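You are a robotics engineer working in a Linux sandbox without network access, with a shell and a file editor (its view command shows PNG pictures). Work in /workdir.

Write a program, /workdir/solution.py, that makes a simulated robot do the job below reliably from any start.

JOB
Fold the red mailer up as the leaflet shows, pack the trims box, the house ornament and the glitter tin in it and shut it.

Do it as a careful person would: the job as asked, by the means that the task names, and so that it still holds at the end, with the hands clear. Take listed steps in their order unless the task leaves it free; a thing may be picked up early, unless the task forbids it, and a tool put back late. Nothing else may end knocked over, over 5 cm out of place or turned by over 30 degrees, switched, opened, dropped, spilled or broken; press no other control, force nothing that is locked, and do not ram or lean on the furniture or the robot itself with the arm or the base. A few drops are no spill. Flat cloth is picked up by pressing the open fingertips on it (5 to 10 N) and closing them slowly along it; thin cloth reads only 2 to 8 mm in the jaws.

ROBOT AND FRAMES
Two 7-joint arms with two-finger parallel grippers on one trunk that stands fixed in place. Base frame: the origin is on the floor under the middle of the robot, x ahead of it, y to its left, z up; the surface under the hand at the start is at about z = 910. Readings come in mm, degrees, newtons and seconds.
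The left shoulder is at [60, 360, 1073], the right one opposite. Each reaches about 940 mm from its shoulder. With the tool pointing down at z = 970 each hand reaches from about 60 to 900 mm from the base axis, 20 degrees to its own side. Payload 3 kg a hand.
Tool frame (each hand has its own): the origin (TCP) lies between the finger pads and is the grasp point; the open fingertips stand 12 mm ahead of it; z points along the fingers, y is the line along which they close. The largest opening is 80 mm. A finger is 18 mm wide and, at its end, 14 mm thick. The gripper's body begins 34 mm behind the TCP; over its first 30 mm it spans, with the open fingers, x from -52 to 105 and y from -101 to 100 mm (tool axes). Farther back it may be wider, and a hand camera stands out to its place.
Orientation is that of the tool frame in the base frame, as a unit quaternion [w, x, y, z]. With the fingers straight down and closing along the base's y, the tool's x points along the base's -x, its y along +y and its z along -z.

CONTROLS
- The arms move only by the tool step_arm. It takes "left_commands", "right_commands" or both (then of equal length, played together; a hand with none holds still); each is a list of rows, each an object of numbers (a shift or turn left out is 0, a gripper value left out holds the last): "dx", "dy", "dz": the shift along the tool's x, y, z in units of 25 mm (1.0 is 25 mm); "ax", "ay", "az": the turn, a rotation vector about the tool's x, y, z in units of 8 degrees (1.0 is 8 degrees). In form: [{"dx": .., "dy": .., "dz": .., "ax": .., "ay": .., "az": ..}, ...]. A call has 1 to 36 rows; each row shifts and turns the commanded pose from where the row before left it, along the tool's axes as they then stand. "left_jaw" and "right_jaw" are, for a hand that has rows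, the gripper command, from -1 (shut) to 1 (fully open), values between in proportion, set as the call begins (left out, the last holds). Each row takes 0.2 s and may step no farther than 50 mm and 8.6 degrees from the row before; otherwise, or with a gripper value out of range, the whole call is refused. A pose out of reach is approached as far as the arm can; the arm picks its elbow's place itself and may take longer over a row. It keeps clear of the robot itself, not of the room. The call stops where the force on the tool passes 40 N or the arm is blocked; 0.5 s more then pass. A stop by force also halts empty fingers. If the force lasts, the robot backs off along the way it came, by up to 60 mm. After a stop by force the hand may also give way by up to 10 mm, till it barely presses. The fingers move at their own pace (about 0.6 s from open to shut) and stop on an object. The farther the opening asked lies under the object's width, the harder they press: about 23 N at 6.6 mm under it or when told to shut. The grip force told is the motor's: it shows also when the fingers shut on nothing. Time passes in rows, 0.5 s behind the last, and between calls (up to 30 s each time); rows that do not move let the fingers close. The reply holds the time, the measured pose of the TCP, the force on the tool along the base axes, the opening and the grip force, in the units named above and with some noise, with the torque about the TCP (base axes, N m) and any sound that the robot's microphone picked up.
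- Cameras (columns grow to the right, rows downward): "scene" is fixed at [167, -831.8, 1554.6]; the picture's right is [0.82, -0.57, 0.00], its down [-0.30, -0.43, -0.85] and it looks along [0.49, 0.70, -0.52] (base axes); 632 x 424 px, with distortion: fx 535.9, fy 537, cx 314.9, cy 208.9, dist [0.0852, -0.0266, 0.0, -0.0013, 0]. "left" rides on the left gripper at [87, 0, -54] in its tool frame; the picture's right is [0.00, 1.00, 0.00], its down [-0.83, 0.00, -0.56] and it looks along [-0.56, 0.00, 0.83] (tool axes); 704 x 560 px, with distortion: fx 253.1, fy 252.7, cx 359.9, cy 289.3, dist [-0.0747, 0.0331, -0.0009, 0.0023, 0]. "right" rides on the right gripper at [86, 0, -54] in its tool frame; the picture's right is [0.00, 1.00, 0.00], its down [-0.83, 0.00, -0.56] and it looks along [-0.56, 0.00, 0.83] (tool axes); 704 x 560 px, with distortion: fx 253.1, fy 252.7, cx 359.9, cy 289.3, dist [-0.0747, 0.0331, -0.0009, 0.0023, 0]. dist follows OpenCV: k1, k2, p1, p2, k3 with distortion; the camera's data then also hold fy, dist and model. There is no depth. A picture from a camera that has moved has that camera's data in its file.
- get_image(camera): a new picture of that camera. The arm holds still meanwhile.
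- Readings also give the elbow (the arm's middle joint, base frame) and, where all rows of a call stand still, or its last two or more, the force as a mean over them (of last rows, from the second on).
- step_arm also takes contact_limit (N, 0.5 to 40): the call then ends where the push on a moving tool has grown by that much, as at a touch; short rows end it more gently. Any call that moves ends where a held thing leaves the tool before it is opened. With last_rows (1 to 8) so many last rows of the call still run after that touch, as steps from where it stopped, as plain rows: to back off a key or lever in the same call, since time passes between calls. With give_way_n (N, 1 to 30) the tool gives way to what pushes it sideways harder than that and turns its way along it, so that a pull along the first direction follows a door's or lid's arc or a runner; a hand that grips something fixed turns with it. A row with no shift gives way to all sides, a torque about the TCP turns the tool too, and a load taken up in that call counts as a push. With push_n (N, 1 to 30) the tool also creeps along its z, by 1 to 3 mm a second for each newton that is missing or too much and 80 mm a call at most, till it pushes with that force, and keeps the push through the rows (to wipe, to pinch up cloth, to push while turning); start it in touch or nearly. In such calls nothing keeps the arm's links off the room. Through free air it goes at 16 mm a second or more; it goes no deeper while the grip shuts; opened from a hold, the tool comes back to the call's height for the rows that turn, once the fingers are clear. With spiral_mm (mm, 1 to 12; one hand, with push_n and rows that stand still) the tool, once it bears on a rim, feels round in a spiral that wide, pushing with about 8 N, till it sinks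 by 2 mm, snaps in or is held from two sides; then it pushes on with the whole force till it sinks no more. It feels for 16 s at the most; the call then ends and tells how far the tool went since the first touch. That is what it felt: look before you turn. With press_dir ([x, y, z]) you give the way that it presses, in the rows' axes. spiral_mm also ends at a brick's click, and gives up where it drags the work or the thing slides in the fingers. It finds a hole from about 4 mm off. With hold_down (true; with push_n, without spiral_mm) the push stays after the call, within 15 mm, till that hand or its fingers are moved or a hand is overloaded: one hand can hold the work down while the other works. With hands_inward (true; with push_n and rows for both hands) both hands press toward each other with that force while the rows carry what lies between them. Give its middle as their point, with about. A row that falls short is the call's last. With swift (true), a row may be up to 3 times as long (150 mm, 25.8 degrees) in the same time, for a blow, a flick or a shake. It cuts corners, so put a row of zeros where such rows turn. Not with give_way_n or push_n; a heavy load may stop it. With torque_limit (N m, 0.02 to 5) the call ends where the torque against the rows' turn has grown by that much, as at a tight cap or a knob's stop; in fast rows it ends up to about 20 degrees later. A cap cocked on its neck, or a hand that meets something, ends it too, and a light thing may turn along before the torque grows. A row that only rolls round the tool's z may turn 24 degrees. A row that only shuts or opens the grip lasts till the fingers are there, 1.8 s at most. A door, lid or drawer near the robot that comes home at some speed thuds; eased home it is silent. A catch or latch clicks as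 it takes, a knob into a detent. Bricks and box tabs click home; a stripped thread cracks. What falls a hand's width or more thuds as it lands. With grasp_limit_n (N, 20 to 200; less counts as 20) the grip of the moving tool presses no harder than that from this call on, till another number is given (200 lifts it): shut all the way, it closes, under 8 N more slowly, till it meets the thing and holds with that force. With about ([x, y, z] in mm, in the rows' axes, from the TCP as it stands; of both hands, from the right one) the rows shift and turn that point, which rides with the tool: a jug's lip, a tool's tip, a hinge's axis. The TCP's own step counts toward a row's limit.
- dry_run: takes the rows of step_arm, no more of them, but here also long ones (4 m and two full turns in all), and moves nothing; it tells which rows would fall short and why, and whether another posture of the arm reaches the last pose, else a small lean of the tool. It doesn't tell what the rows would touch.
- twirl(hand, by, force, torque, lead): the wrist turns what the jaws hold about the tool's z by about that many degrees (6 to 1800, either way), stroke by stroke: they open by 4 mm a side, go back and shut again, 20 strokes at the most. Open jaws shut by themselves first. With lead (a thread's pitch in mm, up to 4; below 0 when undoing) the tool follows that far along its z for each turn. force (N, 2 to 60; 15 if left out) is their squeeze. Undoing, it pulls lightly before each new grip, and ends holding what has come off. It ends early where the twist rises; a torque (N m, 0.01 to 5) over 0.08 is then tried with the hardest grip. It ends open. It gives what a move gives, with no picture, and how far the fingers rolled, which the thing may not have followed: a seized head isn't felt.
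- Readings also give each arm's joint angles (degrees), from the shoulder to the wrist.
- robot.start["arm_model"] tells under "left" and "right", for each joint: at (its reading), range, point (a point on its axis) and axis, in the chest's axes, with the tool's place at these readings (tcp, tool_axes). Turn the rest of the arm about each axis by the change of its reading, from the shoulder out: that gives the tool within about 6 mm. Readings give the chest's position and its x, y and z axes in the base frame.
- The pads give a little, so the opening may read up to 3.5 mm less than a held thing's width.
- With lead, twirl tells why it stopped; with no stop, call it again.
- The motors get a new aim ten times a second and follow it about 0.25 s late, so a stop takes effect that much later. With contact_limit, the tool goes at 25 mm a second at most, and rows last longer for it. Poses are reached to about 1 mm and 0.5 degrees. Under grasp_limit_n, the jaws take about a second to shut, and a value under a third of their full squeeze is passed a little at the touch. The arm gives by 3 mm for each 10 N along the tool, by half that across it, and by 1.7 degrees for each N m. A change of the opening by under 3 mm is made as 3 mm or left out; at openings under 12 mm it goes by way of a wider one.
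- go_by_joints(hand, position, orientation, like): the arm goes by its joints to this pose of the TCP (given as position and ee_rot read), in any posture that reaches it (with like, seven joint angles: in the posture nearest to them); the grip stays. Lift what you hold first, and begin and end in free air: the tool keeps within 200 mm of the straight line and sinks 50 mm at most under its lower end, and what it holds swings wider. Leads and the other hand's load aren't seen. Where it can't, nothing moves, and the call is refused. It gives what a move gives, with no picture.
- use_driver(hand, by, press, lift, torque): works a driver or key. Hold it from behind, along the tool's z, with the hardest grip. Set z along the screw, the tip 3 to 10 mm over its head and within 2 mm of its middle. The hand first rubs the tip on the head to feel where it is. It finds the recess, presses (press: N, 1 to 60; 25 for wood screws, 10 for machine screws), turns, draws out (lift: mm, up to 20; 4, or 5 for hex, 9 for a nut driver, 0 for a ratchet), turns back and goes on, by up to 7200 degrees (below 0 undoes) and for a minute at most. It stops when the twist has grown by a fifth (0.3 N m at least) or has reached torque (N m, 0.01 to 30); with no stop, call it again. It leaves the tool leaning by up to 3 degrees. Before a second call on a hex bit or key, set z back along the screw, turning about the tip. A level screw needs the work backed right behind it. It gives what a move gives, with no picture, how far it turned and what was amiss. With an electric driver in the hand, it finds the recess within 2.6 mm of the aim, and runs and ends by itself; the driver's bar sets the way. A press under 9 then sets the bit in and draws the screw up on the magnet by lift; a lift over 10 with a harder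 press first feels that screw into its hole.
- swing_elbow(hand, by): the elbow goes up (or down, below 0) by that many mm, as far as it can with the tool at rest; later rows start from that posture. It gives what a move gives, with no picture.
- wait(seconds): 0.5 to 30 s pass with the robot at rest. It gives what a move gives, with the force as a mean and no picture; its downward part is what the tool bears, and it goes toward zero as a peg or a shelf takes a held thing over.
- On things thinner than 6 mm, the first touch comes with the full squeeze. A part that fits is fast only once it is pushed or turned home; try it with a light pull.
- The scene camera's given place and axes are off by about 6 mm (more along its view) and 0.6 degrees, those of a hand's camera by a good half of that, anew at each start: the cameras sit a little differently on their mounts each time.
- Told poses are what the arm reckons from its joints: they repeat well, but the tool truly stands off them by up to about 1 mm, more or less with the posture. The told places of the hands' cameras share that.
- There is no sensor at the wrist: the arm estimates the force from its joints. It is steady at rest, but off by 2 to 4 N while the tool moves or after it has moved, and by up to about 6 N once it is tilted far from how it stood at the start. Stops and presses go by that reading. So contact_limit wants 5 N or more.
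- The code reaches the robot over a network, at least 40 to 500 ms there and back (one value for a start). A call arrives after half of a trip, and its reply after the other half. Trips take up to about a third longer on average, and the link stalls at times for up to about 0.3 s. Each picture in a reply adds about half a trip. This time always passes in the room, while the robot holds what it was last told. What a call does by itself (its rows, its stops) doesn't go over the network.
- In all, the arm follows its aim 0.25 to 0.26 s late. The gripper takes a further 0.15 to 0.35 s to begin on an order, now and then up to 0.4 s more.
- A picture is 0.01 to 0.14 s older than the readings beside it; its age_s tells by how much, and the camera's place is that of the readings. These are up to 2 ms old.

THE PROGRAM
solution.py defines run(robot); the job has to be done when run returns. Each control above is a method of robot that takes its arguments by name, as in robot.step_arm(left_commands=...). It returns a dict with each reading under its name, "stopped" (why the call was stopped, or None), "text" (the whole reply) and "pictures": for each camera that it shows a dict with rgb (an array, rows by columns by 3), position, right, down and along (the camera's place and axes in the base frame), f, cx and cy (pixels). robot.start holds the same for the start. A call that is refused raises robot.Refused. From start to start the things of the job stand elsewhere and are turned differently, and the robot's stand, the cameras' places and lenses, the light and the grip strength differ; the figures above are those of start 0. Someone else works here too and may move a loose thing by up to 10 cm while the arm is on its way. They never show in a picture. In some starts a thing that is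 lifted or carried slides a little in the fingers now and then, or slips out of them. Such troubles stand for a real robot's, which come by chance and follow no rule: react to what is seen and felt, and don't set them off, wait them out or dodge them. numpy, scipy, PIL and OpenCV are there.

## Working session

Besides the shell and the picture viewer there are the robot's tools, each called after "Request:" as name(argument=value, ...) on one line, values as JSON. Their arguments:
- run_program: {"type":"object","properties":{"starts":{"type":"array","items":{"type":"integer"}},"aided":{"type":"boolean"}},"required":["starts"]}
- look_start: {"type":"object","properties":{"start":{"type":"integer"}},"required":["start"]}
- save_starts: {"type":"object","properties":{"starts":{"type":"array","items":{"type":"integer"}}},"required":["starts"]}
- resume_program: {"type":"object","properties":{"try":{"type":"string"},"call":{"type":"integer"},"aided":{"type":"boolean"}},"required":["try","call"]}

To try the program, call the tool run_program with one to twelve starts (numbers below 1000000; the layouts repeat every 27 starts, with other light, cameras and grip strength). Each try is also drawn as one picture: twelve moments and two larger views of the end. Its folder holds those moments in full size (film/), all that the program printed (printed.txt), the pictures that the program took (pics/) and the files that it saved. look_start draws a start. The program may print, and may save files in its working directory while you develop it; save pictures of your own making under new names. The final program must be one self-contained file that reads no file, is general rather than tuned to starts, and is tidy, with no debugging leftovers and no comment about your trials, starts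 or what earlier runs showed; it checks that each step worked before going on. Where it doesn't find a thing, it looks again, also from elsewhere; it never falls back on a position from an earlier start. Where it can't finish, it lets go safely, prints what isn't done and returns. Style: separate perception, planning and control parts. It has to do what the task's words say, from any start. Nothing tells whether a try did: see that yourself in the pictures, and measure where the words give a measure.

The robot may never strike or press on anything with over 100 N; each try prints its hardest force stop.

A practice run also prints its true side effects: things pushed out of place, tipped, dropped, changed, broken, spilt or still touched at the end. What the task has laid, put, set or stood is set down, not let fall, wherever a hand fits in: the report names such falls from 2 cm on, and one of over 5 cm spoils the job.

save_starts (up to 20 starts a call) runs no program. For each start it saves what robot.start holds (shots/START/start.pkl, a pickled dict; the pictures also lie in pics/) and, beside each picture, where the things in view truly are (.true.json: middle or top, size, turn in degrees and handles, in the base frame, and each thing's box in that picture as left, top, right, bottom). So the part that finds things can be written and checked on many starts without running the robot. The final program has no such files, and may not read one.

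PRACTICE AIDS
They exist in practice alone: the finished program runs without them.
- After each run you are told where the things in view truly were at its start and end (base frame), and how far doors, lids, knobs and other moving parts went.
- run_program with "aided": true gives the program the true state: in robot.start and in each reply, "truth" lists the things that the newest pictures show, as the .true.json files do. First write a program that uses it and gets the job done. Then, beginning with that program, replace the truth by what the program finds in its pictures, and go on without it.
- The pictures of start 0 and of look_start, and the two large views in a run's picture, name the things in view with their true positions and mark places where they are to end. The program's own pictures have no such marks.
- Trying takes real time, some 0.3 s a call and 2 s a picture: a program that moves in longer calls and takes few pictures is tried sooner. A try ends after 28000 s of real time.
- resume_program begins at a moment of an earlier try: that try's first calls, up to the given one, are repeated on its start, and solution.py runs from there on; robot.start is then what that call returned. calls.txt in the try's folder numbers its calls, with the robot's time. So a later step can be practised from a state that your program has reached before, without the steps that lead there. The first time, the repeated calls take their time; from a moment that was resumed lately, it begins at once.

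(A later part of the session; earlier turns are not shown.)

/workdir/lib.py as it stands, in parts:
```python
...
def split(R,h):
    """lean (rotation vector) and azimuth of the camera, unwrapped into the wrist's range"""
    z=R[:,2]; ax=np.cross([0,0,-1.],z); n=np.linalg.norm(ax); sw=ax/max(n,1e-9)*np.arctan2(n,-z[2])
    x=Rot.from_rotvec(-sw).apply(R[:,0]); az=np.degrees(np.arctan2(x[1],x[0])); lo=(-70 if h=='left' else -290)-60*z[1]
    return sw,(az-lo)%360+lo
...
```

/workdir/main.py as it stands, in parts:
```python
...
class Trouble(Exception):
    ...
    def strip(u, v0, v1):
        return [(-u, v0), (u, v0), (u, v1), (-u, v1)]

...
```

```bash
cd /workdir && grep -n "" runs/151_start117/log.txt | sed -n '/== 7/,/== 8/p' | cut -c1-230 | head -90
```

```text
215:== 7 roll the left wall in call 316 t=472
216:  .#318 t=476 hold_front>approach:1705 r p[ 471  -45 1095] F[0 0 2] w35.4 g0 lfe=65 lbe=67 | [ -1  -9  37 123   4  62 -56]
217:  .#320 t=478 hold_front>approach:1707 r p[ 500  138 1016] F[-1  0  0] w35.4 g0 lfe=65 | [ 16  28  39  96 -21  62 -28]
218: #321 check hold_front 0.71 [-0.4  0.8 -0.4] true [ 1.  -0.1 -0.1]
219:  .#323 t=480 roll_second_side>hold_front:1758 r p[500 136 945] F[-1 -1  5] w35.4 g0 lfe=65 | [ 16  32  38 100 -26  54 -26]
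220:  .#324 t=482 hold_front>shut_on_card:1750 r p[500 137 945] F[0 1 2] w2.7 g33 lfe=65 | [ 16  33  38 100 -26  54 -26]
221:  .#326 t=485 roll_second_side>approach:1705 l p[ 471  435 1095] F[ 0 -1  1] w79.8 g0 lfe=65 | [  4 -40 -18 163  17  22 -30]
222:  .#328 t=487 roll_second_side>approach:1707 l p[579 374 959] F[ 0 -1  0] w79.8 g0 lbe=67 lfe=65 | [ 81   4 -76 142  94  10 -88]
223:  .#330 t=495 roll_side>roll_second_side:2300 l p[ 563  400 1003] F[ 0 -1 -1] w79.8 g0  | [ 47 -13 -46 152  49   2 -54]
224:  .#332 t=498 roll_second_side>retire:1715 l p[ 445  355 1144] F[-1  0  0] w79.8 g0 lfe=65 | [ 15 -48 -21 156  14  45 -56]
225:  .#334 t=501 roll_second_side>approach:1705 l p[ 470  435 1095] F[-1 -2  0] w79.8 g0 lfe=65 | [  2 -21 -17 136   8  71 -16]
226:  .#336 t=503 roll_second_side>approach:1707 l p[536 376 954] F[-1  0  0] w79.8 g0 lfe=65 lbe=78 | [  8   0 -14 137  19  49 -19]
227:  .#338 t=511 roll_side>roll_second_side:2300 l p[538 401 999] F[ 0 -2 -1] w79.8 g0 lfe=78 | [  6  -3 -15 133  16  57 -19]
228:  .#340 t=515 roll_second_side>retire:1715 l p[ 446  355 1145] F[0 0 0] w79.8 g0 lfe=78 | [ 15 -47 -21 156  14  46 -56]
229:  .#342 t=518 roll_second_side>raise_side:2315 l p[ 472  435 1095] F[-2 -2  1] w49.8 g0 lfe=78 | [ 17 -16 -43 132  33  82 -34]
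230:  .#344 t=519 roll_second_side>raise_side:2316 l p[ 557  467 1037] F[-2 -2  0] w49.8 g0  | [ 17  12 -46 116  48  89 -47]
231:  .#346 MOVED red mailer [555 195 912 -90] -> [558 184 926 -91   9] since 344
232:  .#346 t=522 roll_second_side>raise_side:2317 r p[501 118 962] F[-1  0  4] w2.7 g34  | [ -6  29  53 119 -11  24 -40]
233:  .#347 t=523 roll_second_side>raise_side:2318 l p[ 555  432 1002] F[-2 -2  0] w49.8 g0  | [ 19  11 -44 122  50  82 -48]
234:  .#349 MOVED red mailer [558 183 926 -91] -> [558 196 912 -90   0] since 347
235:  .#349 t=527 roll_second_side>raise_side:2319 r p[502 137 956] F[ -2 -10  21] w2.7 g33 l p[ 555  383 1006] F[-1 -2 -1] w49.8 g0 lfe=78 | [ 16  32  38 100 -25  55 -26] [ 25   3 -41 128  44  70 -39]
236:  .#351 t=532 roll_side>roll_second_side:2304 l p[548 292 998] F[-2 -1 -1] w49.8 g0 lfe=78 lbe=78 | [ 31 -10 -27 146  44  31 -36]
237:  .#352 t=534 roll_second_side>let_go:1771 r p[503 138 956] F[0 0 2] w19.5 g0 lfe=78 lbe=78 | [ 16  32  38  99 -25  55 -26]
238:  .#353 t=536 roll_second_side>let_go:1772 r p[ 498  139 1006] F[ 0 -1  1] w19.5 g0 lfe=78 lbe=78 | [ 15  28  40  97 -22  61 -28]
239:  .#355 t=537 roll_side>roll_second_side:2306 r p[ 499   18 1046] F[1 1 1] w19.5 g0 lfe=78 lbe=78 | [  0   8  42 116  -8  57 -44]
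240:  .#357 t=542 roll_second_side>roll_inner_wall:2324 l p[553 288 957] F[-1  0  0] w49.8 g0 lfe=78 lbe=78 | [ 16  -4  -9 148 -10  17  16]
241:  .#358 t=543 roll_second_side>roll_inner_wall:2328 l p[553 276 959] F[0 1 0] w37.8 g0 lfe=84 lbe=78 | [ 17  -4  -8 148 -10  18  18]
242:  .#359 t=544 roll_second_side>roll_inner_wall:2328 l p[553 282 959] F[-1  1  0] w27.6 g0 lfe=83 lbe=77 | [ 16  -4  -8 148 -10  18  17]
243:  .#360 t=546 roll_second_side>roll_inner_wall:2329 l p[553 288 955] F[0 0 0] w17.7 g0 lfe=81 lbe=77 | [ 17  -2  -9 143  -3  30  11]
244:  .#361 MOVED red mailer [559 193 911 -90] -> [542 187 912 -99   0] since 360
245:  .#361 t=547 roll_second_side>lock_side:2335 l p[553 290 956] F[-1  0  1] w2.7 g33 lfe=80 lbe=77 | [ 17  -2  -9 143  -2  30  10]
246:  .#362 t=549 roll_second_side>lock_side:2346 l p[553 290 952] F[0 0 1] w15.6 g0 lfe=78 lbe=77 | [ 17  -1  -9 143  -2  30  10]
247:  .#363 t=550 lock_side>press_wall:2358 l p[553 290 944] F[-1  0  1] w15.6 g0 lfe=78 lbe=77 | [ 17   0  -9 143  -2  29  10]
248:  .#364 t=551 lock_side>press_wall:2358 l p[554 290 941] F[0 0 7] w15.6 g0 lfe=78 lbe=77 | [ 17   0  -9 143  -2  28  10]
249:  .#365 t=553 lock_side>press_wall:2358 l p[556 289 940] F[ 2  0 18] w15.6 g0 lfe=79 lbe=77 | [ 17   1  -9 142  -2  28  10]
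250:  .#366 t=554 lock_side>press_wall:2358 l p[556 289 940] F[ 0  2 29] w15.6 g0 lfe=79 lbe=77 | [ 17   1  -9 142  -1  28   9]
251:  .#367 t=555 lock_side>press_wall:2362 l p[553 290 951] F[-1  0  0] w15.6 g0 lfe=78 lbe=77 | [ 17  -1  -9 143  -2  30  10]
252:  .#368 t=557 lock_side>let_go:1771 l p[553 290 951] F[-1  0  0] w29.7 g0 lfe=78 lbe=77 | [ 17  -1  -9 143  -2  30  10]
253:  .#369 t=558 lock_side>let_go:1772 l p[ 543  290 1010] F[0 0 0] w29.7 g0 lfe=78 lbe=77 | [ 17 -10  -8 142  -4  39  11]
254:== TROUBLE #369 the left wall's tabs didn't click home
255:  .#371 MOVED red mailer [ 540  188  911 -100] -> [546 262 912 -98   0] since 369
256:  .#371 t=560 go_back:1640 r p[ 501  138 1025] F[ -3 -13  30] w19.5 g0 l=4 lfe=78 lbe=77 | [ 16  24  39 100 -24  57 -25]
257:  .#373 t=565 look>retire:1715 r p[ 447   36 1145] F[-1 -1  1] w19.5 g0 lfe=78 lbe=77 | [  0 -21  44 136  31  27 -21]
258:  .#375 t=568 look>retire:1715 l p[ 445  355 1144] F[0 0 0] w29.7 g0 lfe=78 lbe=77 | [ 27 -52 -32 157  -1  44 -45]
259:  #376 go_by_joints retire>take_posture:1596  [  0 -21  44 136  31  27 -21] [ -4 -44  -4 155  32  51 -69]
260: #378 begin>look 0.89 [ 546  257 -100] err [-0.9 -1.5 -0.5] lfe=78+1 lbe=77+1
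261:  .#380 t=576 hold_front>approach:1705 l p[ 503  507 1094] F[-1 -1  1] w35.7 g0 lfe=78 lbe=77 | [  -5  -15  -12  131   -4   65 -116]
262:  .#382 t=578 hold_front>approach:1707 l p[ 499  294 1026] F[-1 -1  1] w35.7 g0 lfe=78 lbe=77 | [  6 -14   3 141   1  54 -92]
263: #383 check hold_front 0.64 [ 1.6 -0.   0.9] true [0.9 1.5 0.5]
264:  .#385 t=581 begin>hold_front:1758 l p[498 295 955] F[ 0 -1  1] w35.7 g0 lfe=78 lbe=77 | [  6  -7   3 146   0  43 -91]
265:  .#386 t=582 hold_front>shut_on_card:1750 l p[498 295 955] F[ 0 -1  1] w2.7 g33 lfe=78 lbe=77 | [  6  -7   3 146   0  43 -91]
266:  .#388 MOVED red mailer [546 258 912 -99] -> [560 196 912 -90   0] since 386
267:  .#388 t=585 roll_side>begin:2127 l p[506 225 955] F[-3  0  1] w2.7 g33 lfe=78 lbe=77 | [  9  -4   8 141   1  43 -74]
268:  .#389 t=586 begin>let_go:1771 l p[506 225 956] F[-2  0  0] w29.7 g0 lfe=78 lbe=77 | [  9  -4   8 141   1  43 -74]
269:  .#390 t=588 begin>let_go:1772 l p[ 508  225 1016] F[-1  0  0] w29.7 g0 lfe=78 lbe=77 | [  9  -9   8 138   2  52 -75]
270:  .#392 t=592 look>retire:1715 l p[ 450  356 1145] F[ 1 -2  0] w29.7 g0 lfe=78 lbe=77 | [ -1 -43  -7 155  30  49 -68]
271: #394 begin>look 0.89 [559 196 -90] err [-0.  -0.   0.2] lfe=78+1 lbe=77+1
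272:  .#396 t=596 hold_front>approach:1705 r p[ 475  -43 1096] F[0 2 1] w35.7 g0 lfe=78 lbe=77 | [ -2  -6  38 120   5  65 -56]
273:  .#398 t=599 hold_front>approach:1707 r p[ 505  140 1016] F[-2 -1  1] w35.7 g0 lfe=78 | [ 15  30  41  92 -20  66 -30]
274: #399 check hold_front 0.59 [ 1.   1.9 -1.4] true [ 0.   0.  -0.2]
275:  .#401 t=601 roll_second_side>hold_front:1758 r p[506 137 945] F[0 0 4] w35.7 g0 lfe=78 | [ 16  34  38  97 -24  57 -28]
276:  .#402 t=603 hold_front>shut_on_card:1750 r p[506 137 945] F[0 0 3] w2.7 g33 lfe=78 | [ 16  34  38  97 -24  57 -28]
277:  .#404 t=606 roll_second_side>approach:1705 l p[ 473  436 1095] F[ 0 -2  0] w80.1 g0 lfe=78 | [-10 -37  -2 161  38  26 -46]
278:  .#406 t=608 roll_second_side>approach:1707 l p[582 375 959] F[-1 -1  0] w80.1 g0 lbe=77 lfe=78 | [ 14   1  -8 141  94   7 -89]
279:  .#408 t=616 roll_side>roll_second_side:2300 l p[ 565  400 1003] F[ 0 -1  0] w80.1 g0 lbe=81 | [ 10  -8  -9 148  67   9 -67]
280:  .#410 t=619 roll_second_side>retire:1715 l p[ 448  355 1146] F[-1 -1 -1] w80.1 g0 lfe=78 | [  0 -44  -7 155  29  50 -66]
281:  .#412 t=622 roll_second_side>approach:1705 l p[ 472  436 1095] F[ 0 -2  1] w80.1 g0 lfe=78 | [-15 -20  -1 135  14  72 -20]
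282:  .#414 t=624 roll_second_side>approach:1707 l p[539 376 956] F[-1  0  1] w80.1 g0 lfe=78 lbe=81 | [-10   0   4 136  19  50 -18]
283:  .#416 t=632 roll_side>roll_second_side:2300 l p[ 540  402 1000] F[-1 -1  0] w80.1 g0 lfe=84 | [-11  -3   2 133  18  57 -19]
284:  .#418 t=636 roll_second_side>retire:1715 l p[ 449  356 1144] F[ 0 -1 -2] w80.1 g0 lfe=84 | [  0 -44  -7 155  29  49 -67]
285:  .#420 t=638 roll_second_side>raise_side:2315 l p[ 473  435 1095] F[-1 -3  0] w50.1 g0 lfe=83 | [ -5 -12 -23 132  38  85 -38]
286:  .#422 t=640 roll_second_side>raise_side:2316 l p[ 558  468 1037] F[-2 -4  0] w50.1 g0  | [ -5   9 -24 117  44  86 -45]
287:  .#424 MOVED red mailer [560 197 912 -90] -> [559 186 955 -90  26] since 422
288:  .#424 t=643 roll_second_side>raise_side:2317 r p[506 118 960] F[-1  0  0] w2.7 g33  | [ -6  31  53 117  -8  28 -45]
289:  .#425 t=644 roll_second_side>raise_side:2318 l p[ 558  432 1002] F[-2 -2  0] w50.1 g0  | [ -2   9 -21 122  47  79 -46]
290:  .#427 MOVED red mailer [559 187 955 -90] -> [559 198 912 -90   0] since 425
291:  .#427 t=648 roll_second_side>raise_side:2319 r p[505 138 946] F[2 0 3] w2.7 g33 l p[ 558  385 1005] F[-2 -1  0] w49.8 g0 liw=6 lwt=7 low=60 lbe=86 | [ 16  34  37  97 -23  58 -28] [  2   3 -18 128  43  69 -38]
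292:  .#429 t=653 roll_side>roll_second_side:2304 l p[552 294 998] F[-2 -1  2] w50.1 g0 lwt=54 liw=12 | [ 10  -8  -6 144  49  34 -40]
293:  .#430 t=654 roll_second_side>let_go:1771 r p[505 138 945] F[1 1 2] w19.8 g0 lwt=54 liw=11 | [ 16  34  37  97 -23  57 -28]
294:  .#431 t=655 roll_second_side>let_go:1772 r p[ 506  139 1005] F[-1  0  0] w19.8 g0 lwt=55 liw=10 | [ 16  30  39  94 -20  64 -30]
295:  .#433 t=657 roll_side>roll_second_side:2306 r p[ 506   18 1045] F[1 2 2] w19.8 g0 lwt=57 liw=9 | [  0  10  42 112  -7  60 -45]
296:  .#435 t=662 roll_second_side>roll_inner_wall:2324 l p[557 290 958] F[ 0 -2  1] w50.1 g0 liw=46 lwt=99 | [ -1  -3   9 148  -6  18  14]
297:  .#436 t=663 roll_second_side>roll_inner_wall:2328 l p[557 278 958] F[1 1 0] w36.0 g2 liw=44 lwt=98 | [  0  -3  10 147  -8  18  17]
298:  .#437 t=665 roll_second_side>roll_inner_wall:2328 l p[557 283 959] F[ 1 -1  1] w27.9 g2 liw=53 lwt=98 | [  0  -3   9 148  -7  18  15]
299:  .#438 t=667 roll_second_side>roll_inner_wall:2329 l p[558 289 957] F[ 1 -3  5] w21.0 g12 liw=63 lwt=98 | [  0  -1   8 142  -1  31  10]
300:  .#439 t=668 roll_second_side>lock_side:2335 l p[557 291 958] F[ 0 -2  7] w18.3 g30 liw=76 | [  0  -2   8 142   0  30   8]
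301:  .#440 t=670 roll_second_side>lock_side:2344 l p[557 291 957] F[-1 -1  0] w23.4 g1 liw=76 lwt=82 | [  0  -2   8 142   0  30   8]
302:  .#441 t=672 roll_second_side>lock_side:2335 l p[557 290 959] F[-1 -1  3] w9.0 g33 liw=110 lwt=69 | [  0  -2   8 142   0  30   9]
303:  .#442 t=674 roll_second_side>lock_side:2339 l p[557 291 952] F[0 0 1] w14.1 g0 liw=108 lwt=69 | [  0  -1   8 142  -2  30  10]
304:  .#443 t=676 roll_second_side>lock_side:2340 l p[557 291 952] F[ 0 -1  1] w9.9 g6 liw=109 lwt=69 | [  0  -1   8 142  -2  30  10]
```

```bash
cd /workdir && for f in runs/1[2-5]*_start*/log.txt; do grep -H "raise_side.* r p\[.* l p\[\|raise_side.* l p\[.* r p\[" $f | grep -v MOVED | sed -E 's/^runs\/([^\/]*)\/log.txt: *\.(#[0-9]+) t=[0-9]+ ([a-z_]*)>raise_side:[0-9]+ ([lr]) p\[([^]]*)\] F\[([^]]*)\] w([0-9.]*) g[0-9]* [lr] p\[[^]]*\] F\[([^]]*)\].*/\1 \2 \3 \4 F[\6] p[\5] other F[\8]/'; done | awk '{print}' > /tmp/rs.txt; wc -l /tmp/rs.txt; python3 - <<'E'
import re
rows=[]
for l in open('/tmp/rs.txt'):
    m=re.search(r'F\[([^]]*)\] p\[([^]]*)\]',l)
    if not m: continue
    F=list(map(float,m.group(1).split()))
    rows.append((F[2],l.strip()))
rows.sort()
import numpy as np
print(np.percentile([r[0] for r in rows],[0,5,25,50,75,95,100]))
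for r in rows[-14:]: print(r[1])
for r in rows[:4]: print(r[1])
E
```

```text
95 /tmp/rs.txt
[-3.  -2.  -1.   0.   1.   3.3 21. ]
129_start70 #465 roll_second_side r F[0 0 2] p[459 -13 946] other F[0 2 1]
133_start81 #290 roll_first_side r F[ 4 -5  2] p[ 517  -48 1006] other F[ 0 -1  3]
133_start83 #336 roll_first_side r F[ 0 -1  2] p[ 560  -49 1005] other F[0 0 6]
143_start85 #276 roll_first_side r F[-1 -2  2] p[ 594  -55 1006] other F[3 2 6]
143_start86 #357 roll_first_side r F[-1 -2  2] p[ 556  -33 1005] other F[0 0 2]
143_start86 #430 roll_second_side r F[-3 -2  2] p[499  96 946] other F[-2  2  1]
151_start110 #280 roll_first_side r F[-2 -2  2] p[ 563    7 1006] other F[ 1  1 -1]
151_start116 #291 roll_first_side r F[-1 -6  3] p[ 569  -49 1006] other F[ 2 -1  2]
151_start117 #427 roll_second_side r F[2 0 3] p[505 138 946] other F[-2 -1  0]
143_start85 #354 roll_second_side r F[ 2 -6  4] p[525  70 946] other F[0 4 1]
143_start94 #311 roll_first_side r F[-1 -1  4] p[ 594  -42 1006] other F[ 0 -1  1]
151_start112 #345 roll_second_side r F[ 0 -3  4] p[523  66 946] other F[-2  3  0]
151_start119 #426 roll_second_side r F[0 0 4] p[505 138 945] other F[-1 -2 -1]
151_start117 #349 roll_second_side r F[ -2 -10  21] p[502 137 956] other F[-1 -2 -1]
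133_start73 #310 roll_first_side r F[-1  1 -3] p[ 557  -51 1005] other F[3 2 0]
133_start74 #293 roll_first_side r F[-2 -2 -3] p[ 558  -48 1006] other F[1 0 1]
129_start66 #286 roll_first_side r F[ 0 -3 -2] p[ 562   -8 1005] other F[-2  0  2]
129_start71 #418 roll_second_side r F[ 0 -1 -2] p[460  32 945] other F[0 3 2]
```

```bash
cd /workdir && grep -h "MOVED.*" runs/1[2-5]*_start*/log.txt -A1 | grep -B1 "raise_side.* [lr] p\[" | grep MOVED | awk '{print $(NF-2)}' | tr -d ']' | sort -n | uniq -c; grep -n "def side_catch" -A14 src/p4_poses.py; grep -n "def tipped" -A8 src/p4_poses.py;  grep -n "def side_roll" -A14 src/p4_poses.py; grep -n "def front_pinch" -A8 src/p4_poses.py; cat src/p3_world.py
```

```text
     81 0
     14 1
      1 9
     34 20
     13 21
     10 25
     37 26
108:def side_catch(roll, pivot, angle, gap):
109-    """The fingertip that far under the side flap of a mailer that is rolled up."""
110-    point = apply(tipped(roll, pivot) @ folded(("outer", angle)), (OUTER_U + 122, 0, -gap))
111-    return placed(point, side_roll(roll + angle), (0, ROLL_OPENING / 2 + FINGER, TIP))
112-
113-
114-def side_pinch(opening, z, pitch=9.0):
115-    """The rolled side wall between the fingers, the outer one on its outer face."""
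116-    return placed((100.5 - opening / 2, -2.5, z), downward(-90, pitch))
117-
118-
119-def lid_prop(angle):
120-    """The shut fingers behind the top of the upright lid, which leans with the back wall."""
121-    return placed((35, BACK_V + CARD / 2 + 206 * cos(angle) / sin(angle), 207), downward(-90, 28), REAR_PAD)
122-
26:def tipped(roll, pivot, pitch=0.0):
27-    """The mailer rolled up about the line u = pivot, and pitched up about its front crease."""
28-    return turn("y", roll * np.sign(pivot), (pivot, 0, 0)) @ turn("x", pitch, (0, FRONT_V, 0))
29-
30-
31-BASE_HOLD = placed((58, 25, CARD), downward(-90, -15), FRONT_PAD)
32-MIDDLE_HOLD = placed((30, -12, CARD), downward(-90, 2), REAR_PAD)
33-FLAP_HOLD = placed((205, 0, CARD), downward(0, 15), REAR_PAD)
34-TOP_HOLD = turn("y", -8, (96, 0, 70.9)) @ placed((96, 0, 70.9), pointing((-1, 0, 0), (0, 0, 1)), FRONT_PAD)
93:def side_roll(angle):
94-    """The inner fingertip behind the side flap, whose end points that far round from the counter.
95-    Up to 90 degrees the whole flap rises; from there on its inner wall rolls in."""
96-    lean = np.interp(angle, (0, 55, 130, 180, 200), (55, 40, 40, 10, 0))
97-    axes = downward(-90, np.interp(angle, (70, 110), (0, 18)), -lean)
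98-    v = np.interp(angle, (65, 100, 150, 200), (0, -18, -18, -7))
99-    if angle <= 90:
100-        finger = (np.interp(angle, (70, 90), (0, HALF_FINGER)), ROLL_OPENING / 2 + FINGER, TIP)
101-        return placed(apply(folded(("outer", angle)), (OUTER_U + 122, v, 0)), axes, finger)
102-    hinge = flat_pose(OUTER_U - np.interp(angle, (90, 180), (0, 4)), v, 69.4, 0) @ turn("y", -angle)
103-    radius = np.interp(angle, (90, 125, 150, 180, 240), (52, 48, 35, 31, 45))
104-    finger = (HALF_FINGER, ROLL_OPENING / 2 + np.interp(angle + lean, (165, 185), (FINGER, 0)), TIP)
105-    return placed(apply(hinge, (radius, 0, -CARD / 2)), axes, finger)
106-
107-
48:def front_pinch(u, angle, height=34.0, pitch=0.0):
49-    """The front wall between the fingers, from above."""
50-    return folded(("front", angle - 90)) @ placed((u, FRONT_V, CARD / 2 + height), downward(0, pitch))
51-
52-
53-def wing_pinch(bend, lag=0.0, skew=5.0, v=183.0):
54-    """A wing between the fingers, from the side, in the lid's frame."""
55-    axes = turn("x", -lag) @ turn("z", skew) @ pointing((-1, 0, 0), (0, 1, 0))
56-    return folded(("wing", bend)) @ placed((113, v, CARD / 2), axes)


class World:
    """What is known of the mailer, the things and the cameras' mounts."""

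    MOUNT_SPREAD = {key: size * (1.7 if camera == "scene" else 1) for camera, keys in MOUNT_KEYS.items()
                    for key, size in zip(keys, (3.5, 3.5, 4.5, 0.35, 0.35, 0.35))}

    def __init__(self, z):
        self.state = {**dict.fromkeys([*CREASES, *self.MOUNT_SPREAD, "x", "y", "yaw"], 0.0), "z": z}
        self.things = {}                         # name: the pose of its foot
        self.rests = {}                          # name: how it rests on that, if it isn't face up
        self.packed = {}                         # name: that pose in the mailer's frame
        self.locked = set()                      # creases that can't move any more

    @property
    def mailer(self):
        return mailer_pose(self.state)

    def expect(self, pose):
        self.accept({**self.state, "x": pose[0, 3], "y": pose[1, 3], "yaw": yaw_of(pose)})

    def calibrate(self, views, freedom=1.0):
        """Fits the cameras' mounts together with the flat blank. Tells whether all agrees."""
        spread = {key: size * freedom for key, size in self.MOUNT_SPREAD.items()}
        self.state, share = fit_mailer(views, self.state, {"x": 20, "y": 20, "yaw": 5, **spread})
        return share > 0.7

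    def accept(self, state):
        self.state = state
        self.things.update({name: self.mailer @ pose for name, pose in self.packed.items()})

    def track(self, views, moved, suspects):
        """The mailer's state and the share of its rims found. moved: crease: the angle it should now
        have; suspects: the creases that may stand at any angle."""
        fits = []
        for prior in ({**self.state, **moved}, self.state)[:1 + bool(moved)]:
            fits.append(self._measure_folds(views, *self.locate(views, prior, moved), suspects))
            if fits[-1][1] > 0.78:
                break
        return max(fits, key=lambda fit: fit[1])

    def locate(self, views, prior, moved=()):
        """The mailer's state, near the prior one or shifted, and the share of its rims found."""
        fit = self._fit(views, prior, moved)
        if fit[1] < 0.75:
            overlap, state = Overlap(views), prior
            for step, count in ((24, 11), (8, 5)):
                offsets = np.array(sorted(np.arange(-5, 6) * step, key=abs)[:count])
                state = overlap.scan(state, x=state["x"] + offsets, y=state["y"] + offsets)
                state = overlap.scan(state, yaw=state["yaw"] + offsets / 4)
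            other = self._fit(views, state, moved)
            if other[1] > fit[1] + 0.05:
                return other
        return fit

    def _fit(self, views, prior, moved):
        spread = {name: 8 if name in moved else 2 for name in CREASES if name not in self.locked}
        return fit_mailer(views, prior, {"x": 8, "y": 8, "yaw": 4, **spread})

    def _measure_folds(self, views, state, share, suspects):
        """Tries every angle for the creases whose panels don't clearly show where the state has them."""
        overlap, angles, changed = Overlap(views), np.arange(-15.0, 127, 3), []
        expected, found = rim_support(views, state)
        for name in suspects:
            if name in self.locked or found @ BEYOND[name] > 0.65 * expected @ BEYOND[name] + 2:
                continue
            options = [{**state, name: angle} for angle in (state[name], *angles)]
            supports = [rim_support(views, option) for option in options]
            scores = np.array([np.dot((-0.45, 1), support).sum() + overlap(option) / 10
                               for support, option in zip(supports, options)])
            best = scores.argmax()
            if scores[best] > scores[0] + 3.5 and supports[best][1] @ BEYOND[name] > 4:
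                state, (expected, found) = options[best], supports[best]
                changed.append(name)
        return self._fit(views, state, changed) if changed else (state, share)

    def find_things(self, views, names, height=0.0):
        """Searches the counter for things. Gives the names of those that were not found."""
        grid, z = Grid((350, 1020), (-600, 600), 3.0), self.state["z"] + height + THING_HEIGHT
        missing = []
        for name, guesses in search_things(views, self.state, names, grid, z).items():
            pose, match = max((fit_thing(views, self.state, name, guess) for guess in guesses), key=lambda fit: fit[1])
            if match > GOOD_MATCH[name]:
                self.things[name] = pose
                self.rests.pop(name, None)
            else:
                missing.append(name)
        return missing

    def find_fallen(self, views, name, ways=None):
        """Tells whether a thing that doesn't show its top was found. ways: how it may rest, if that is known."""
        match, pose, rest = search_fallen(views, self.state, name, ways or list(rests(name)))
        if match > 0.62:
            self.things[name], self.rests[name] = pose, rest
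        return match > 0.62

    def standing_height(self, name):
        """How high a thing is that has come to stand on an edge; 0 if it lies flat."""
        height = apply(self.rests.get(name, np.eye(4)), body_points(name))[:, 2].max()
        return height * (height > 2 * THING_HEIGHT)

    def track_packed(self, views):
        """Follows the things in the box, which slide about when that is jolted."""
        for name, last in self.packed.items():
            guesses = [self.mailer @ shift(u, v) @ last for u in (0, -7, 7, -14, 14) for v in (0, -8, 8)]
            pose, match = max((fit_thing(views, self.state, name, guess) for guess in guesses), key=lambda fit: fit[1])
            if match > 0.84 and name not in self.rests:
                self.things[name], self.packed[name] = pose, inverse(self.mailer) @ pose

    def outer_edge(self, name):
        """How far to the side a packed thing reaches, where the lid's wings come down deepest."""
        u, v, _ = apply(self.packed[name], wire_points(body_points(name), 21)).T
        return np.abs(u[np.abs(v) < 28]).max(initial=0)

    def track_thing(self, views, name):
        """Tells whether the thing was found again, at its last place or elsewhere."""
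        if name in self.rests:
            return self.find_fallen(views, name, [self.rests[name]])
        pose, match = fit_thing(views, self.state, name, self.things[name])
        if match > GOOD_MATCH[name] - 0.25 * (displacement(name, pose, self.things[name]) < 9):
            self.things[name] = pose
            return True
        return not self.find_things(views, [name])


def displacement(name, a, b):
    """How far a thing's outline lies apart in two poses."""
    outline = [(0, 0, 0)] if name == "glitter tin" else [(x, y, 0) for x, y in THINGS[name]]
    return np.linalg.norm(apply(a, outline) - apply(b, outline), axis=1).max()


GOOD_MATCH = {"trims box": 0.82, "house ornament": 0.82, "glitter tin": 0.66}
```

```bash
cd /workdir && grep -h -i "held thing\|STOP" runs/*_start*/log.txt | sed -E 's/^ *\.?#[0-9]+ t=[0-9]+ //' | awk '{print $1}' | sed -E 's/:[0-9]+$//' | sort | uniq -c | sort -rn | head -40; grep -h "raise_side" runs/*_start*/log.txt | grep -i "held\|stop" | head
```

```text
     27 ==
      7 DRY
      6 #8
      6 #10
      4 #6
      4 #48
      4 #36
      4 #22
      4 #11
      3 #7
      3 #54
      3 #42
      3 #38
      3 #32
      3 #30
      3 #28
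      3 #27
      3 #26
      3 #24
      3 #23
      3 #18
      3 #13
      2 #93
      2 #9
      2 #681
      2 #671
      2 #64
      2 #62
      2 #511
      2 #50
      2 #5
      2 #481
      2 #46
      2 #45
      2 #44
      2 #40
      2 #34
      2 #33
      2 #25
      2 #21
```

```bash
cd /workdir && grep -H -i "held thing" runs/1[0-5]*_start*/log.txt | cut -c1-200 | head -40; cat dev.py | head -150
```

```text
runs/100_start12/log.txt:  #666 shut_lid:2133 stopped in row 7 (right hand): the held thing left the tool; the commanded pose is now the measured one
runs/100_start19/log.txt:  #486 pack>carry:1722 stopped in row 26 (right hand): the held thing left the tool; the commanded pose is now the measured one heard: thud
runs/100_start20/log.txt:  #301 roll_first_side>roll_inner_wall:2005 stopped in row 4 (right hand): the held thing left the tool; the commanded pose is now the measured one
runs/100_start20/log.txt:  #636 shut_lid:2133 stopped in row 7 (right hand): the held thing left the tool; the commanded pose is now the measured one
runs/105_start16/log.txt:  #589 shut_lid:2227 stopped in row 6 (right hand): the held thing left the tool; the commanded pose is now the measured one
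runs/105_start23/log.txt:  #513 pack>carry:1809 stopped in row 1 (right hand): the held thing left the tool; the commanded pose is now the measured one
runs/105_start23/log.txt:  #701 shut_lid:2227 stopped in row 6 (right hand): the held thing left the tool; the commanded pose is now the measured one
runs/105_start24/log.txt:  #710 shut_lid:2227 stopped in row 6 (right hand): the held thing left the tool; the commanded pose is now the measured one
runs/105_start7/log.txt:  #45 park>carry:1809 stopped in row 6 (right hand): the held thing left the tool; the commanded pose is now the measured one
runs/105_start7/log.txt:  #640 shut_lid:2227 stopped in row 7 (right hand): the held thing left the tool; the commanded pose is now the measured one
runs/107_start27/log.txt:  #527 pick_up>grip:1766 stopped in row 3 (right hand): the held thing left the tool; the commanded pose is now the measured one
runs/108_start27/log.txt:  #988 shut_lid:2226 stopped in row 6 (right hand): the held thing left the tool; the commanded pose is now the measured one
runs/108_start3/log.txt:  #635 shut_lid:2226 stopped in row 7 (right hand): the held thing left the tool; the commanded pose is now the measured one
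runs/109_start33/log.txt:  #445 roll_second_side>lock_side:2120 stopped in row 1 (left hand): the held thing left the tool; the commanded pose is now the measured one
runs/109_start36/log.txt:  #647 shut_lid:2244 stopped in row 6 (right hand): the held thing left the tool; the commanded pose is now the measured one
runs/109_start38/log.txt:  #531 pack>carry:1823 stopped in row 8 (right hand): the held thing left the tool; the commanded pose is now the measured one
runs/109_start41/log.txt:  #532 pick_up>grip:1781 stopped in row 3 (right hand): the held thing left the tool; the commanded pose is now the measured one
runs/109_start44/log.txt:  #671 shut_lid:2244 stopped in row 6 (right hand): the held thing left the tool; the commanded pose is now the measured one
runs/109_start45/log.txt:  #609 shut_lid:2244 stopped in row 7 (right hand): the held thing left the tool; the commanded pose is now the measured one
runs/109_start47/log.txt:  #392 roll_second_side>roll_inner_wall:2114 stopped in row 4 (left hand): the held thing left the tool; the commanded pose is now the measured one
runs/112_start41/log.txt:  #541 pick_up>grip:1890 stopped in row 3 (right hand): the held thing left the tool; the commanded pose is now the measured one
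runs/116_start41/log.txt:  #727 put_in>carry:1947 stopped in row 6 (right hand): the held thing left the tool; the commanded pose is now the measured one
runs/129_start60/log.txt:  #91 pick_up>grip:1925 stopped in row 3 (right hand): the held thing left the tool; the commanded pose is now the measured one
runs/129_start62/log.txt:  #685 shut_lid:2432 stopped in row 6 (right hand): the held thing left the tool; the commanded pose is now the measured one
runs/129_start68/log.txt:  #613 shut_lid:2432 stopped in row 6 (right hand): the held thing left the tool; the commanded pose is now the measured one
runs/129_start69/log.txt:  #498 put_in>carry:1980 stopped in row 1 (right hand): the held thing left the tool; the commanded pose is now the measured one
runs/129_start69/log.txt:  #756 shut_lid:2432 stopped in row 6 (right hand): the held thing left the tool; the commanded pose is now the measured one
runs/129_start70/log.txt:  #511 put_in>carry:1980 stopped in row 5 (right hand): the held thing left the tool; the commanded pose is now the measured one
runs/129_start71/log.txt:  #340 roll_first_side>roll_inner_wall:2276 stopped in row 3 (right hand): the held thing left the tool; the commanded pose is now the measured one
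runs/133_start73/log.txt:  #327 roll_first_side>roll_inner_wall:2295 stopped in row 3 (right hand): the held thing left the tool; the commanded pose is now the measured one
runs/133_start73/log.txt:  #348 roll_first_side>lock_side:2307 stopped in row 4 (right hand): the held thing left the tool; the commanded pose is now the measured one
runs/133_start73/log.txt:  #690 shut_lid:2453 stopped in row 6 (right hand): the held thing left the tool; the commanded pose is now the measured one
runs/133_start74/log.txt:  #466 pick_up>grip:1941 stopped in row 3 (right hand): the held thing left the tool; the commanded pose is now the measured one
runs/133_start76/log.txt:  #630 shut_lid:2453 stopped in row 7 (right hand): the held thing left the tool; the commanded pose is now the measured one
runs/133_start77/log.txt:  #606 shut_lid:2453 stopped in row 6 (right hand): the held thing left the tool; the commanded pose is now the measured one
runs/133_start78/log.txt:  #667 shut_lid:2453 stopped in row 6 (right hand): the held thing left the tool; the commanded pose is now the measured one
runs/133_start81/log.txt:  #439 put_in>carry:1996 stopped in row 17 (right hand): the held thing left the tool; the commanded pose is now the measured one
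runs/133_start83/log.txt:  #645 shut_lid:2453 stopped in row 6 (right hand): the held thing left the tool; the commanded pose is now the measured one
runs/143_start86/log.txt:  #671 shut_lid:2460 stopped in row 6 (right hand): the held thing left the tool; the commanded pose is now the measured one
runs/143_start88/log.txt:  #632 shut_lid:2460 stopped in row 6 (right hand): the held thing left the tool; the commanded pose is now the measured one
"""dev wrapper: logs estimates against truth, saves the job at each step"""
import sys,pickle,traceback,glob,time
sys.path.insert(0,'/workdir')
import main; from main import *
np.set_printoptions(precision=1,suppress=True,linewidth=200)
F=[]
def log(*a):
    if not F: F.append(open('log.txt','w'))
    print(*a,file=F[0],flush=True)
def where():
    f=[x for x in traceback.extract_stack() if x.filename.endswith('main.py') and x.name not in('move','go','go_both','<listcomp>','set_jaws','attempt')]
    return '>'.join(x.name for x in f[-2:])+':%d'%f[-1].lineno if f else ''
short=lambda n:''.join(w[0] for w in n.split())
class Proxy:
    def __init__(s,r,n=0): s.r=r; s.n=n; s.Refused=r.Refused; s.start=r.start; s.tr={}; s.raw=[(c,p,{k:v for k,v in r.start.items() if k!='pictures'}) for c,p in r.start.get('pictures',{}).items()]; s.last=r.start; s.all=[]; s.note(r.start)
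    def note(s,x):
        for t in x.get('truth') or []:
            o=s.tr.get(t['name'])
            if o and t['name'] in (*THINGS,'red mailer') and np.linalg.norm(np.subtract(t['centre'],o['centre']))>12: log('  .#%d MOVED'%s.n,t['name'],np.round([*o['centre'],o['yaw']]).astype(int),'->',np.round([*t['centre'],t['yaw'],t.get('tilt',0)]).astype(int),'since',o['n'])
            s.tr[t['name']]={**t,'n':s.n}; s.all.append(t)
    def inside(s,x):
        T={t['name']:t for t in x.get('truth') or []}; m=T.get('red mailer'); L=s.__dict__.setdefault('ins',{})
        if not m: return
        if m.get('tilt',0)>2 and L: log('  .#%d mailer tilt'%s.n,m['tilt'])
        if m.get('tilt',0)>2: return
        for name in THINGS:
            if name in T:
                P=inverse(flat_pose(*m['centre'],m['yaw']))@flat_pose(*T[name]['centre'],T[name]['yaw']); q=np.array([P[0,3],P[1,3],wrap(yaw_of(P),180)*(name!='glitter tin')])
                if abs(P[0,3])>90 or abs(P[1,3])>50 or P[2,3]>15: continue
                if name not in L or np.abs(q-L[name]).max()>2: log('  #%d INBOX'%s.n,name,q); L[name]=q
    def dry_run(s,**k):
        x=s.r.dry_run(**k); s.n+=1
        if not x['text'].startswith('every row'): log('  #%d DRY'%s.n,where(),x['text'][:230].replace('\n',' '))
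        return x
    def get_image(s,**k):
        x=s.r.get_image(**k); s.n+=1; s.note(x)
        s.vlog(k['camera'],x)
        if s.raw is not None: s.raw.append((k['camera'],x['pictures'][k['camera']],{a:b for a,b in s.last.items() if a!='pictures'}))
        return x
    def vlog(s,c,x):
        with open('views.pkl','ab') as f: pickle.dump((s.n,c,{a:b for a,b in x['pictures'][c].items() if a!='rgb'},{a:b for a,b in s.last.items() if a not in('pictures','text','truth')},dict(s.job.world.state),dict(s.job.world.things),x.get('truth')),f)
    def step_arm(s,**k):
        x=s.last=s.r.step_arm(**k); s.n+=1; s.note(x); s.inside(x); H=[h for h in SIDES if h+'_commands' in k]
        ang=' '.join(short(t['name'][11:])+'=%d'%t['now'] for t in x.get('truth') or [] if 'now' in t and 'mailer' in t['name'] and abs(t['now'])>1.5 and abs(t['now']-89.5)>2)
        for t in x.get('truth') or []:
            for h in H:
                if t['name'] in THINGS and 40<x[h+'_gripper_width']<56:
                    P=make_pose(x[h+'_position'],Rotation.from_quat(np.roll(x[h+'_ee_rot'],-1)).as_matrix()); q=apply(inverse(P),t['centre'])
                    if np.linalg.norm(q)<50: ang+=' HELD%s tilt %d'%(q,t.get('tilt',0))
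        heard=[l for l in x['text'].splitlines() if l.startswith('heard')]
        log('  .#%d t=%.0f'%(s.n,x['t']),where(),*['%s p%s F%s w%.1f g%.0f'%(h[0],np.round(x[h+'_position']).astype(int),np.round(x[h+'_force']).astype(int),x[h+'_gripper_width'],x[h+'_finger_force']) for h in H],ang,'|',*[str(np.round(x[h+'_joint angles']).astype(int)) for h in H])
        if x['stopped'] or heard: log('  #%d'%s.n,where(),(x['stopped'] or '')[:110],*heard)
        return x
    def __getattr__(s,name):
        def f(**k): x=s.last=getattr(s.r,name)(**k); s.n+=1; s.note(x); log('  #%d'%s.n,name,where(),x['stopped'] or '',*[str(np.round(x[h+'_joint angles']).astype(int)) for h in SIDES]); return x
        return f
def start(robot,first=0,last=99,src=None,patch=None,at=None,call=None,trouble=False):
    job=Job(robot); n=0
    if src:
        d=pickle.load(open('/workdir/runs/%s/job%d.pkl'%(src,first if at is None else at),'rb')); n=d.pop('n'); job.__dict__.update(d); job.arms.reading=robot.start; job.world.__dict__.setdefault('rests',{})
        if call: n=call; job.arms.aim={h:job.arms.pose(h) for h in SIDES}
    p=job.arms.robot=Proxy(robot,n); p.job=job; p.raw=None if src else p.raw; W=World
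    def report(self,tag,st=None,share=0):
        st=st or self.state; m=p.tr.get('red mailer'); o=[]
        for name in CREASES:
            t=p.tr.get('red mailer '+{'front':'front wall','back':'back wall','tuck':'tuck flap'}.get(name,name.replace('outer','outer wall').replace('inner','inner wall').replace('top','wall top').replace('wing','lid wing')))
            if t and p.n-t['n']<4 and (abs(t['now']-st[name])>2.5 or abs(t['now'])>15 and abs(t['now']-90)>1.5): o.append('%s=%d%+.0f'%(short(name),t['now'],st[name]-t['now']))
            elif not t and abs(st[name])>15: o.append('%s~%d'%(short(name),st[name]))
        log(' #%d'%p.n,tag,'%.2f'%share,np.round([st['x'],st['y'],st['yaw']]).astype(int),'err',np.array([st['x']-m['centre'][0],st['y']-m['centre'][1],wrap(st['yaw']-m['yaw'])]) if m else '',*o)
    def hook(cls,name,after):
        g=getattr(cls,name)
        def f(self,*a,**k): r=g(self,*a,**k); after(self,r,*a); return r
        setattr(cls,name,f)
    def thing(self,r,views,name):
        t=p.tr.get(name); P=self.things[name]
        log(' #%d'%p.n,name,r,np.round([*P[:2,3],yaw_of(P)]).astype(int),'err',(np.r_[P[:3,3]+[0,0,9]-t['centre'],wrap(yaw_of(P)-t['yaw'],180)],t['tilt']) if t else '', apply(inverse(self.mailer),t['centre']) if t else '')
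    hook(W,'track',lambda self,r,*a:report(self,where().split(':')[0],*r)); hook(W,'calibrate',lambda self,r,*a:report(self,'calibrate')); hook(W,'track_thing',thing)
    hook(World,'locate',lambda self,r,*a:'drift' in where() and log(' #%d check'%p.n,traceback.extract_stack()[-5].name,'%.2f'%r[1],np.array([r[0][k]-self.state[k] for k in('x','y','yaw')]),'true',np.array([*p.tr['red mailer']['centre'][:2],p.tr['red mailer']['yaw']])-[self.state[k] for k in('x','y','yaw')] if 'red mailer' in p.tr else ''))
    def fallen(self,r,views,name,*a):
        t=p.tr.get(name); P=self.things[name]; log(' #%d fallen'%p.n,name,r,'%.2f'%SF[0],'h%d'%self.standing_height(name),np.round([*P[:2,3],yaw_of(P)]).astype(int),'true',np.round([*t['centre'],t['yaw'],t['tilt']]).astype(int))
    SF=[0]; sf=main.search_fallen
    def sf2(*a): r=sf(*a); SF[0]=r[0]; return r
    main.search_fallen=sf2; hook(W,'find_fallen',fallen)
    gb=Arms.go_back
    def go_back(self): log('== TROUBLE #%d'%p.n,sys.exc_info()[1]); gb(self)
    Arms.go_back=go_back
    if patch: patch(job)
    for i,(name,step) in enumerate(job.steps()):
        if i<first: continue
        job.arms.robot=None; pickle.dump({**{k:v for k,v in job.__dict__.items() if not callable(v)},'n':p.n},open('job%d.pkl'%i,'wb')); job.arms.robot=p
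        if i>=last: break
        log('== %d %s call %d t=%.0f'%(i,name,p.n,job.arms.reading['t']))
        if trouble and i==first:
            def step(step=step):
                if not job.setbacks: raise Trouble('resumed')
                step()
        try: ok=job.attempt(name,step)
        except Exception: log(traceback.format_exc()); raise
        if i==0 and p.raw: pickle.dump((p.raw,p.all),open('survey.pkl','wb')); p.raw=None
        if not ok: log('== FAILED',name); return job
    log('== END call %d t=%.0f'%(p.n,job.arms.reading['t']))
    return job
```

```bash
cd /workdir && grep -H "lock_side.* w[0-4]\.[0-9] g" runs/*_start*/log.txt | cut -c1-170 | head -20
```

```text
runs/108_start27/log.txt:  .#414 t=705 roll_second_side>lock_side:2104 l p[514 163 956] F[ 0  1 -1] w2.6 g33 lfe=85 lbe=80 | [ 38  -2 -14 143  -8  32  30]
runs/108_start27/log.txt:  .#426 t=722 roll_second_side>lock_side:2104 l p[514 163 955] F[ 0  0 -1] w2.8 g33 lfe=83 lbe=82 | [ 37  -2 -13 142  -8  32  30]
runs/108_start27/log.txt:  .#438 t=740 roll_second_side>lock_side:2104 l p[515 163 955] F[-1 -1  0] w2.8 g33 lfe=82 lbe=81 | [ 37  -2 -13 142  -8  32  30]
runs/108_start27/log.txt:  .#450 t=758 roll_second_side>lock_side:2104 l p[514 163 955] F[-1  2 -2] w2.8 g34 lfe=81 lbe=79 | [ 36  -2 -12 142  -8  32  30]
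runs/108_start27/log.txt:  .#462 t=775 roll_second_side>lock_side:2104 l p[514 163 956] F[0 1 1] w2.8 g33 lfe=82 lbe=80 | [ 36  -2 -12 143  -8  32  30]
runs/108_start27/log.txt:  .#474 t=793 roll_second_side>lock_side:2104 l p[515 163 955] F[0 2 1] w2.8 g32  | [ 35  -2 -11 142  -8  32  30]
runs/108_start27/log.txt:  .#486 t=811 roll_second_side>lock_side:2104 l p[515 163 956] F[ 0 -1  1] w2.8 g33  | [ 35  -2 -11 142  -8  32  30]
runs/108_start27/log.txt:  .#498 t=829 roll_second_side>lock_side:2104 l p[515 163 955] F[ 1  1 -1] w2.8 g33  | [ 34  -2 -10 142  -8  31  30]
runs/108_start27/log.txt:  .#510 t=846 roll_second_side>lock_side:2104 l p[515 163 956] F[ 0  0 -1] w2.8 g32 lbe=87 lfe=86 | [ 34  -2 -10 142  -8  31  29]
runs/108_start27/log.txt:  .#522 t=864 roll_second_side>lock_side:2104 l p[516 163 955] F[ 1  0 -1] w2.6 g33 lbe=83 lfe=78 | [ 34  -2 -10 142  -8  32  30]
runs/108_start27/log.txt:  .#534 t=881 roll_second_side>lock_side:2104 l p[516 163 956] F[ 0 -1  0] w2.6 g33 lbe=81 lfe=77 | [ 33  -2  -9 142  -8  32  29]
runs/108_start27/log.txt:  .#546 t=899 roll_second_side>lock_side:2104 l p[516 163 956] F[ 2 -1  1] w2.6 g33 lbe=81 lfe=77 | [ 32  -2  -9 142  -8  31  29]
runs/108_start27/log.txt:  .#558 t=917 roll_second_side>lock_side:2104 l p[516 164 956] F[ 1  1 -1] w2.6 g33 lbe=80 lfe=76 | [ 32  -2  -8 142  -8  31  29]
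runs/108_start27/log.txt:  .#570 t=935 roll_second_side>lock_side:2104 l p[516 163 956] F[ 0 -1 -1] w2.6 g33 lbe=78 lfe=77 | [ 32  -2  -8 142  -8  32  30]
runs/108_start27/log.txt:  .#582 t=953 roll_second_side>lock_side:2104 l p[516 163 956] F[-1  1  0] w2.6 g33 lbe=79 lfe=75 | [ 31  -2  -7 142  -7  32  29]
runs/108_start27/log.txt:  .#594 t=971 roll_second_side>lock_side:2104 l p[517 163 956] F[-1  0 -1] w2.6 g33 lbe=79 lfe=74 | [ 31  -2  -7 142  -7  32  29]
runs/108_start27/log.txt:  .#606 t=988 roll_second_side>lock_side:2104 l p[516 163 956] F[ 0  0 -1] w2.6 g33 lbe=79 lfe=75 | [ 30  -2  -7 142  -7  31  29]
runs/108_start27/log.txt:  .#618 t=1006 roll_second_side>lock_side:2104 l p[516 163 956] F[ 1  0 -2] w2.6 g33 lbe=78 lfe=74 | [ 30  -2  -6 142  -7  32  29]
runs/108_start27/log.txt:  .#630 t=1024 roll_second_side>lock_side:2104 l p[516 163 956] F[-1  0 -3] w2.6 g32 lbe=78 lfe=74 | [ 30  -2  -6 142  -7  32  29]
runs/108_start27/log.txt:  .#642 t=1042 roll_second_side>lock_side:2104 l p[516 163 955] F[-1  0 -2] w2.6 g33 lbe=78 lfe=74 | [ 29  -2  -5 142  -7  32  29]
```

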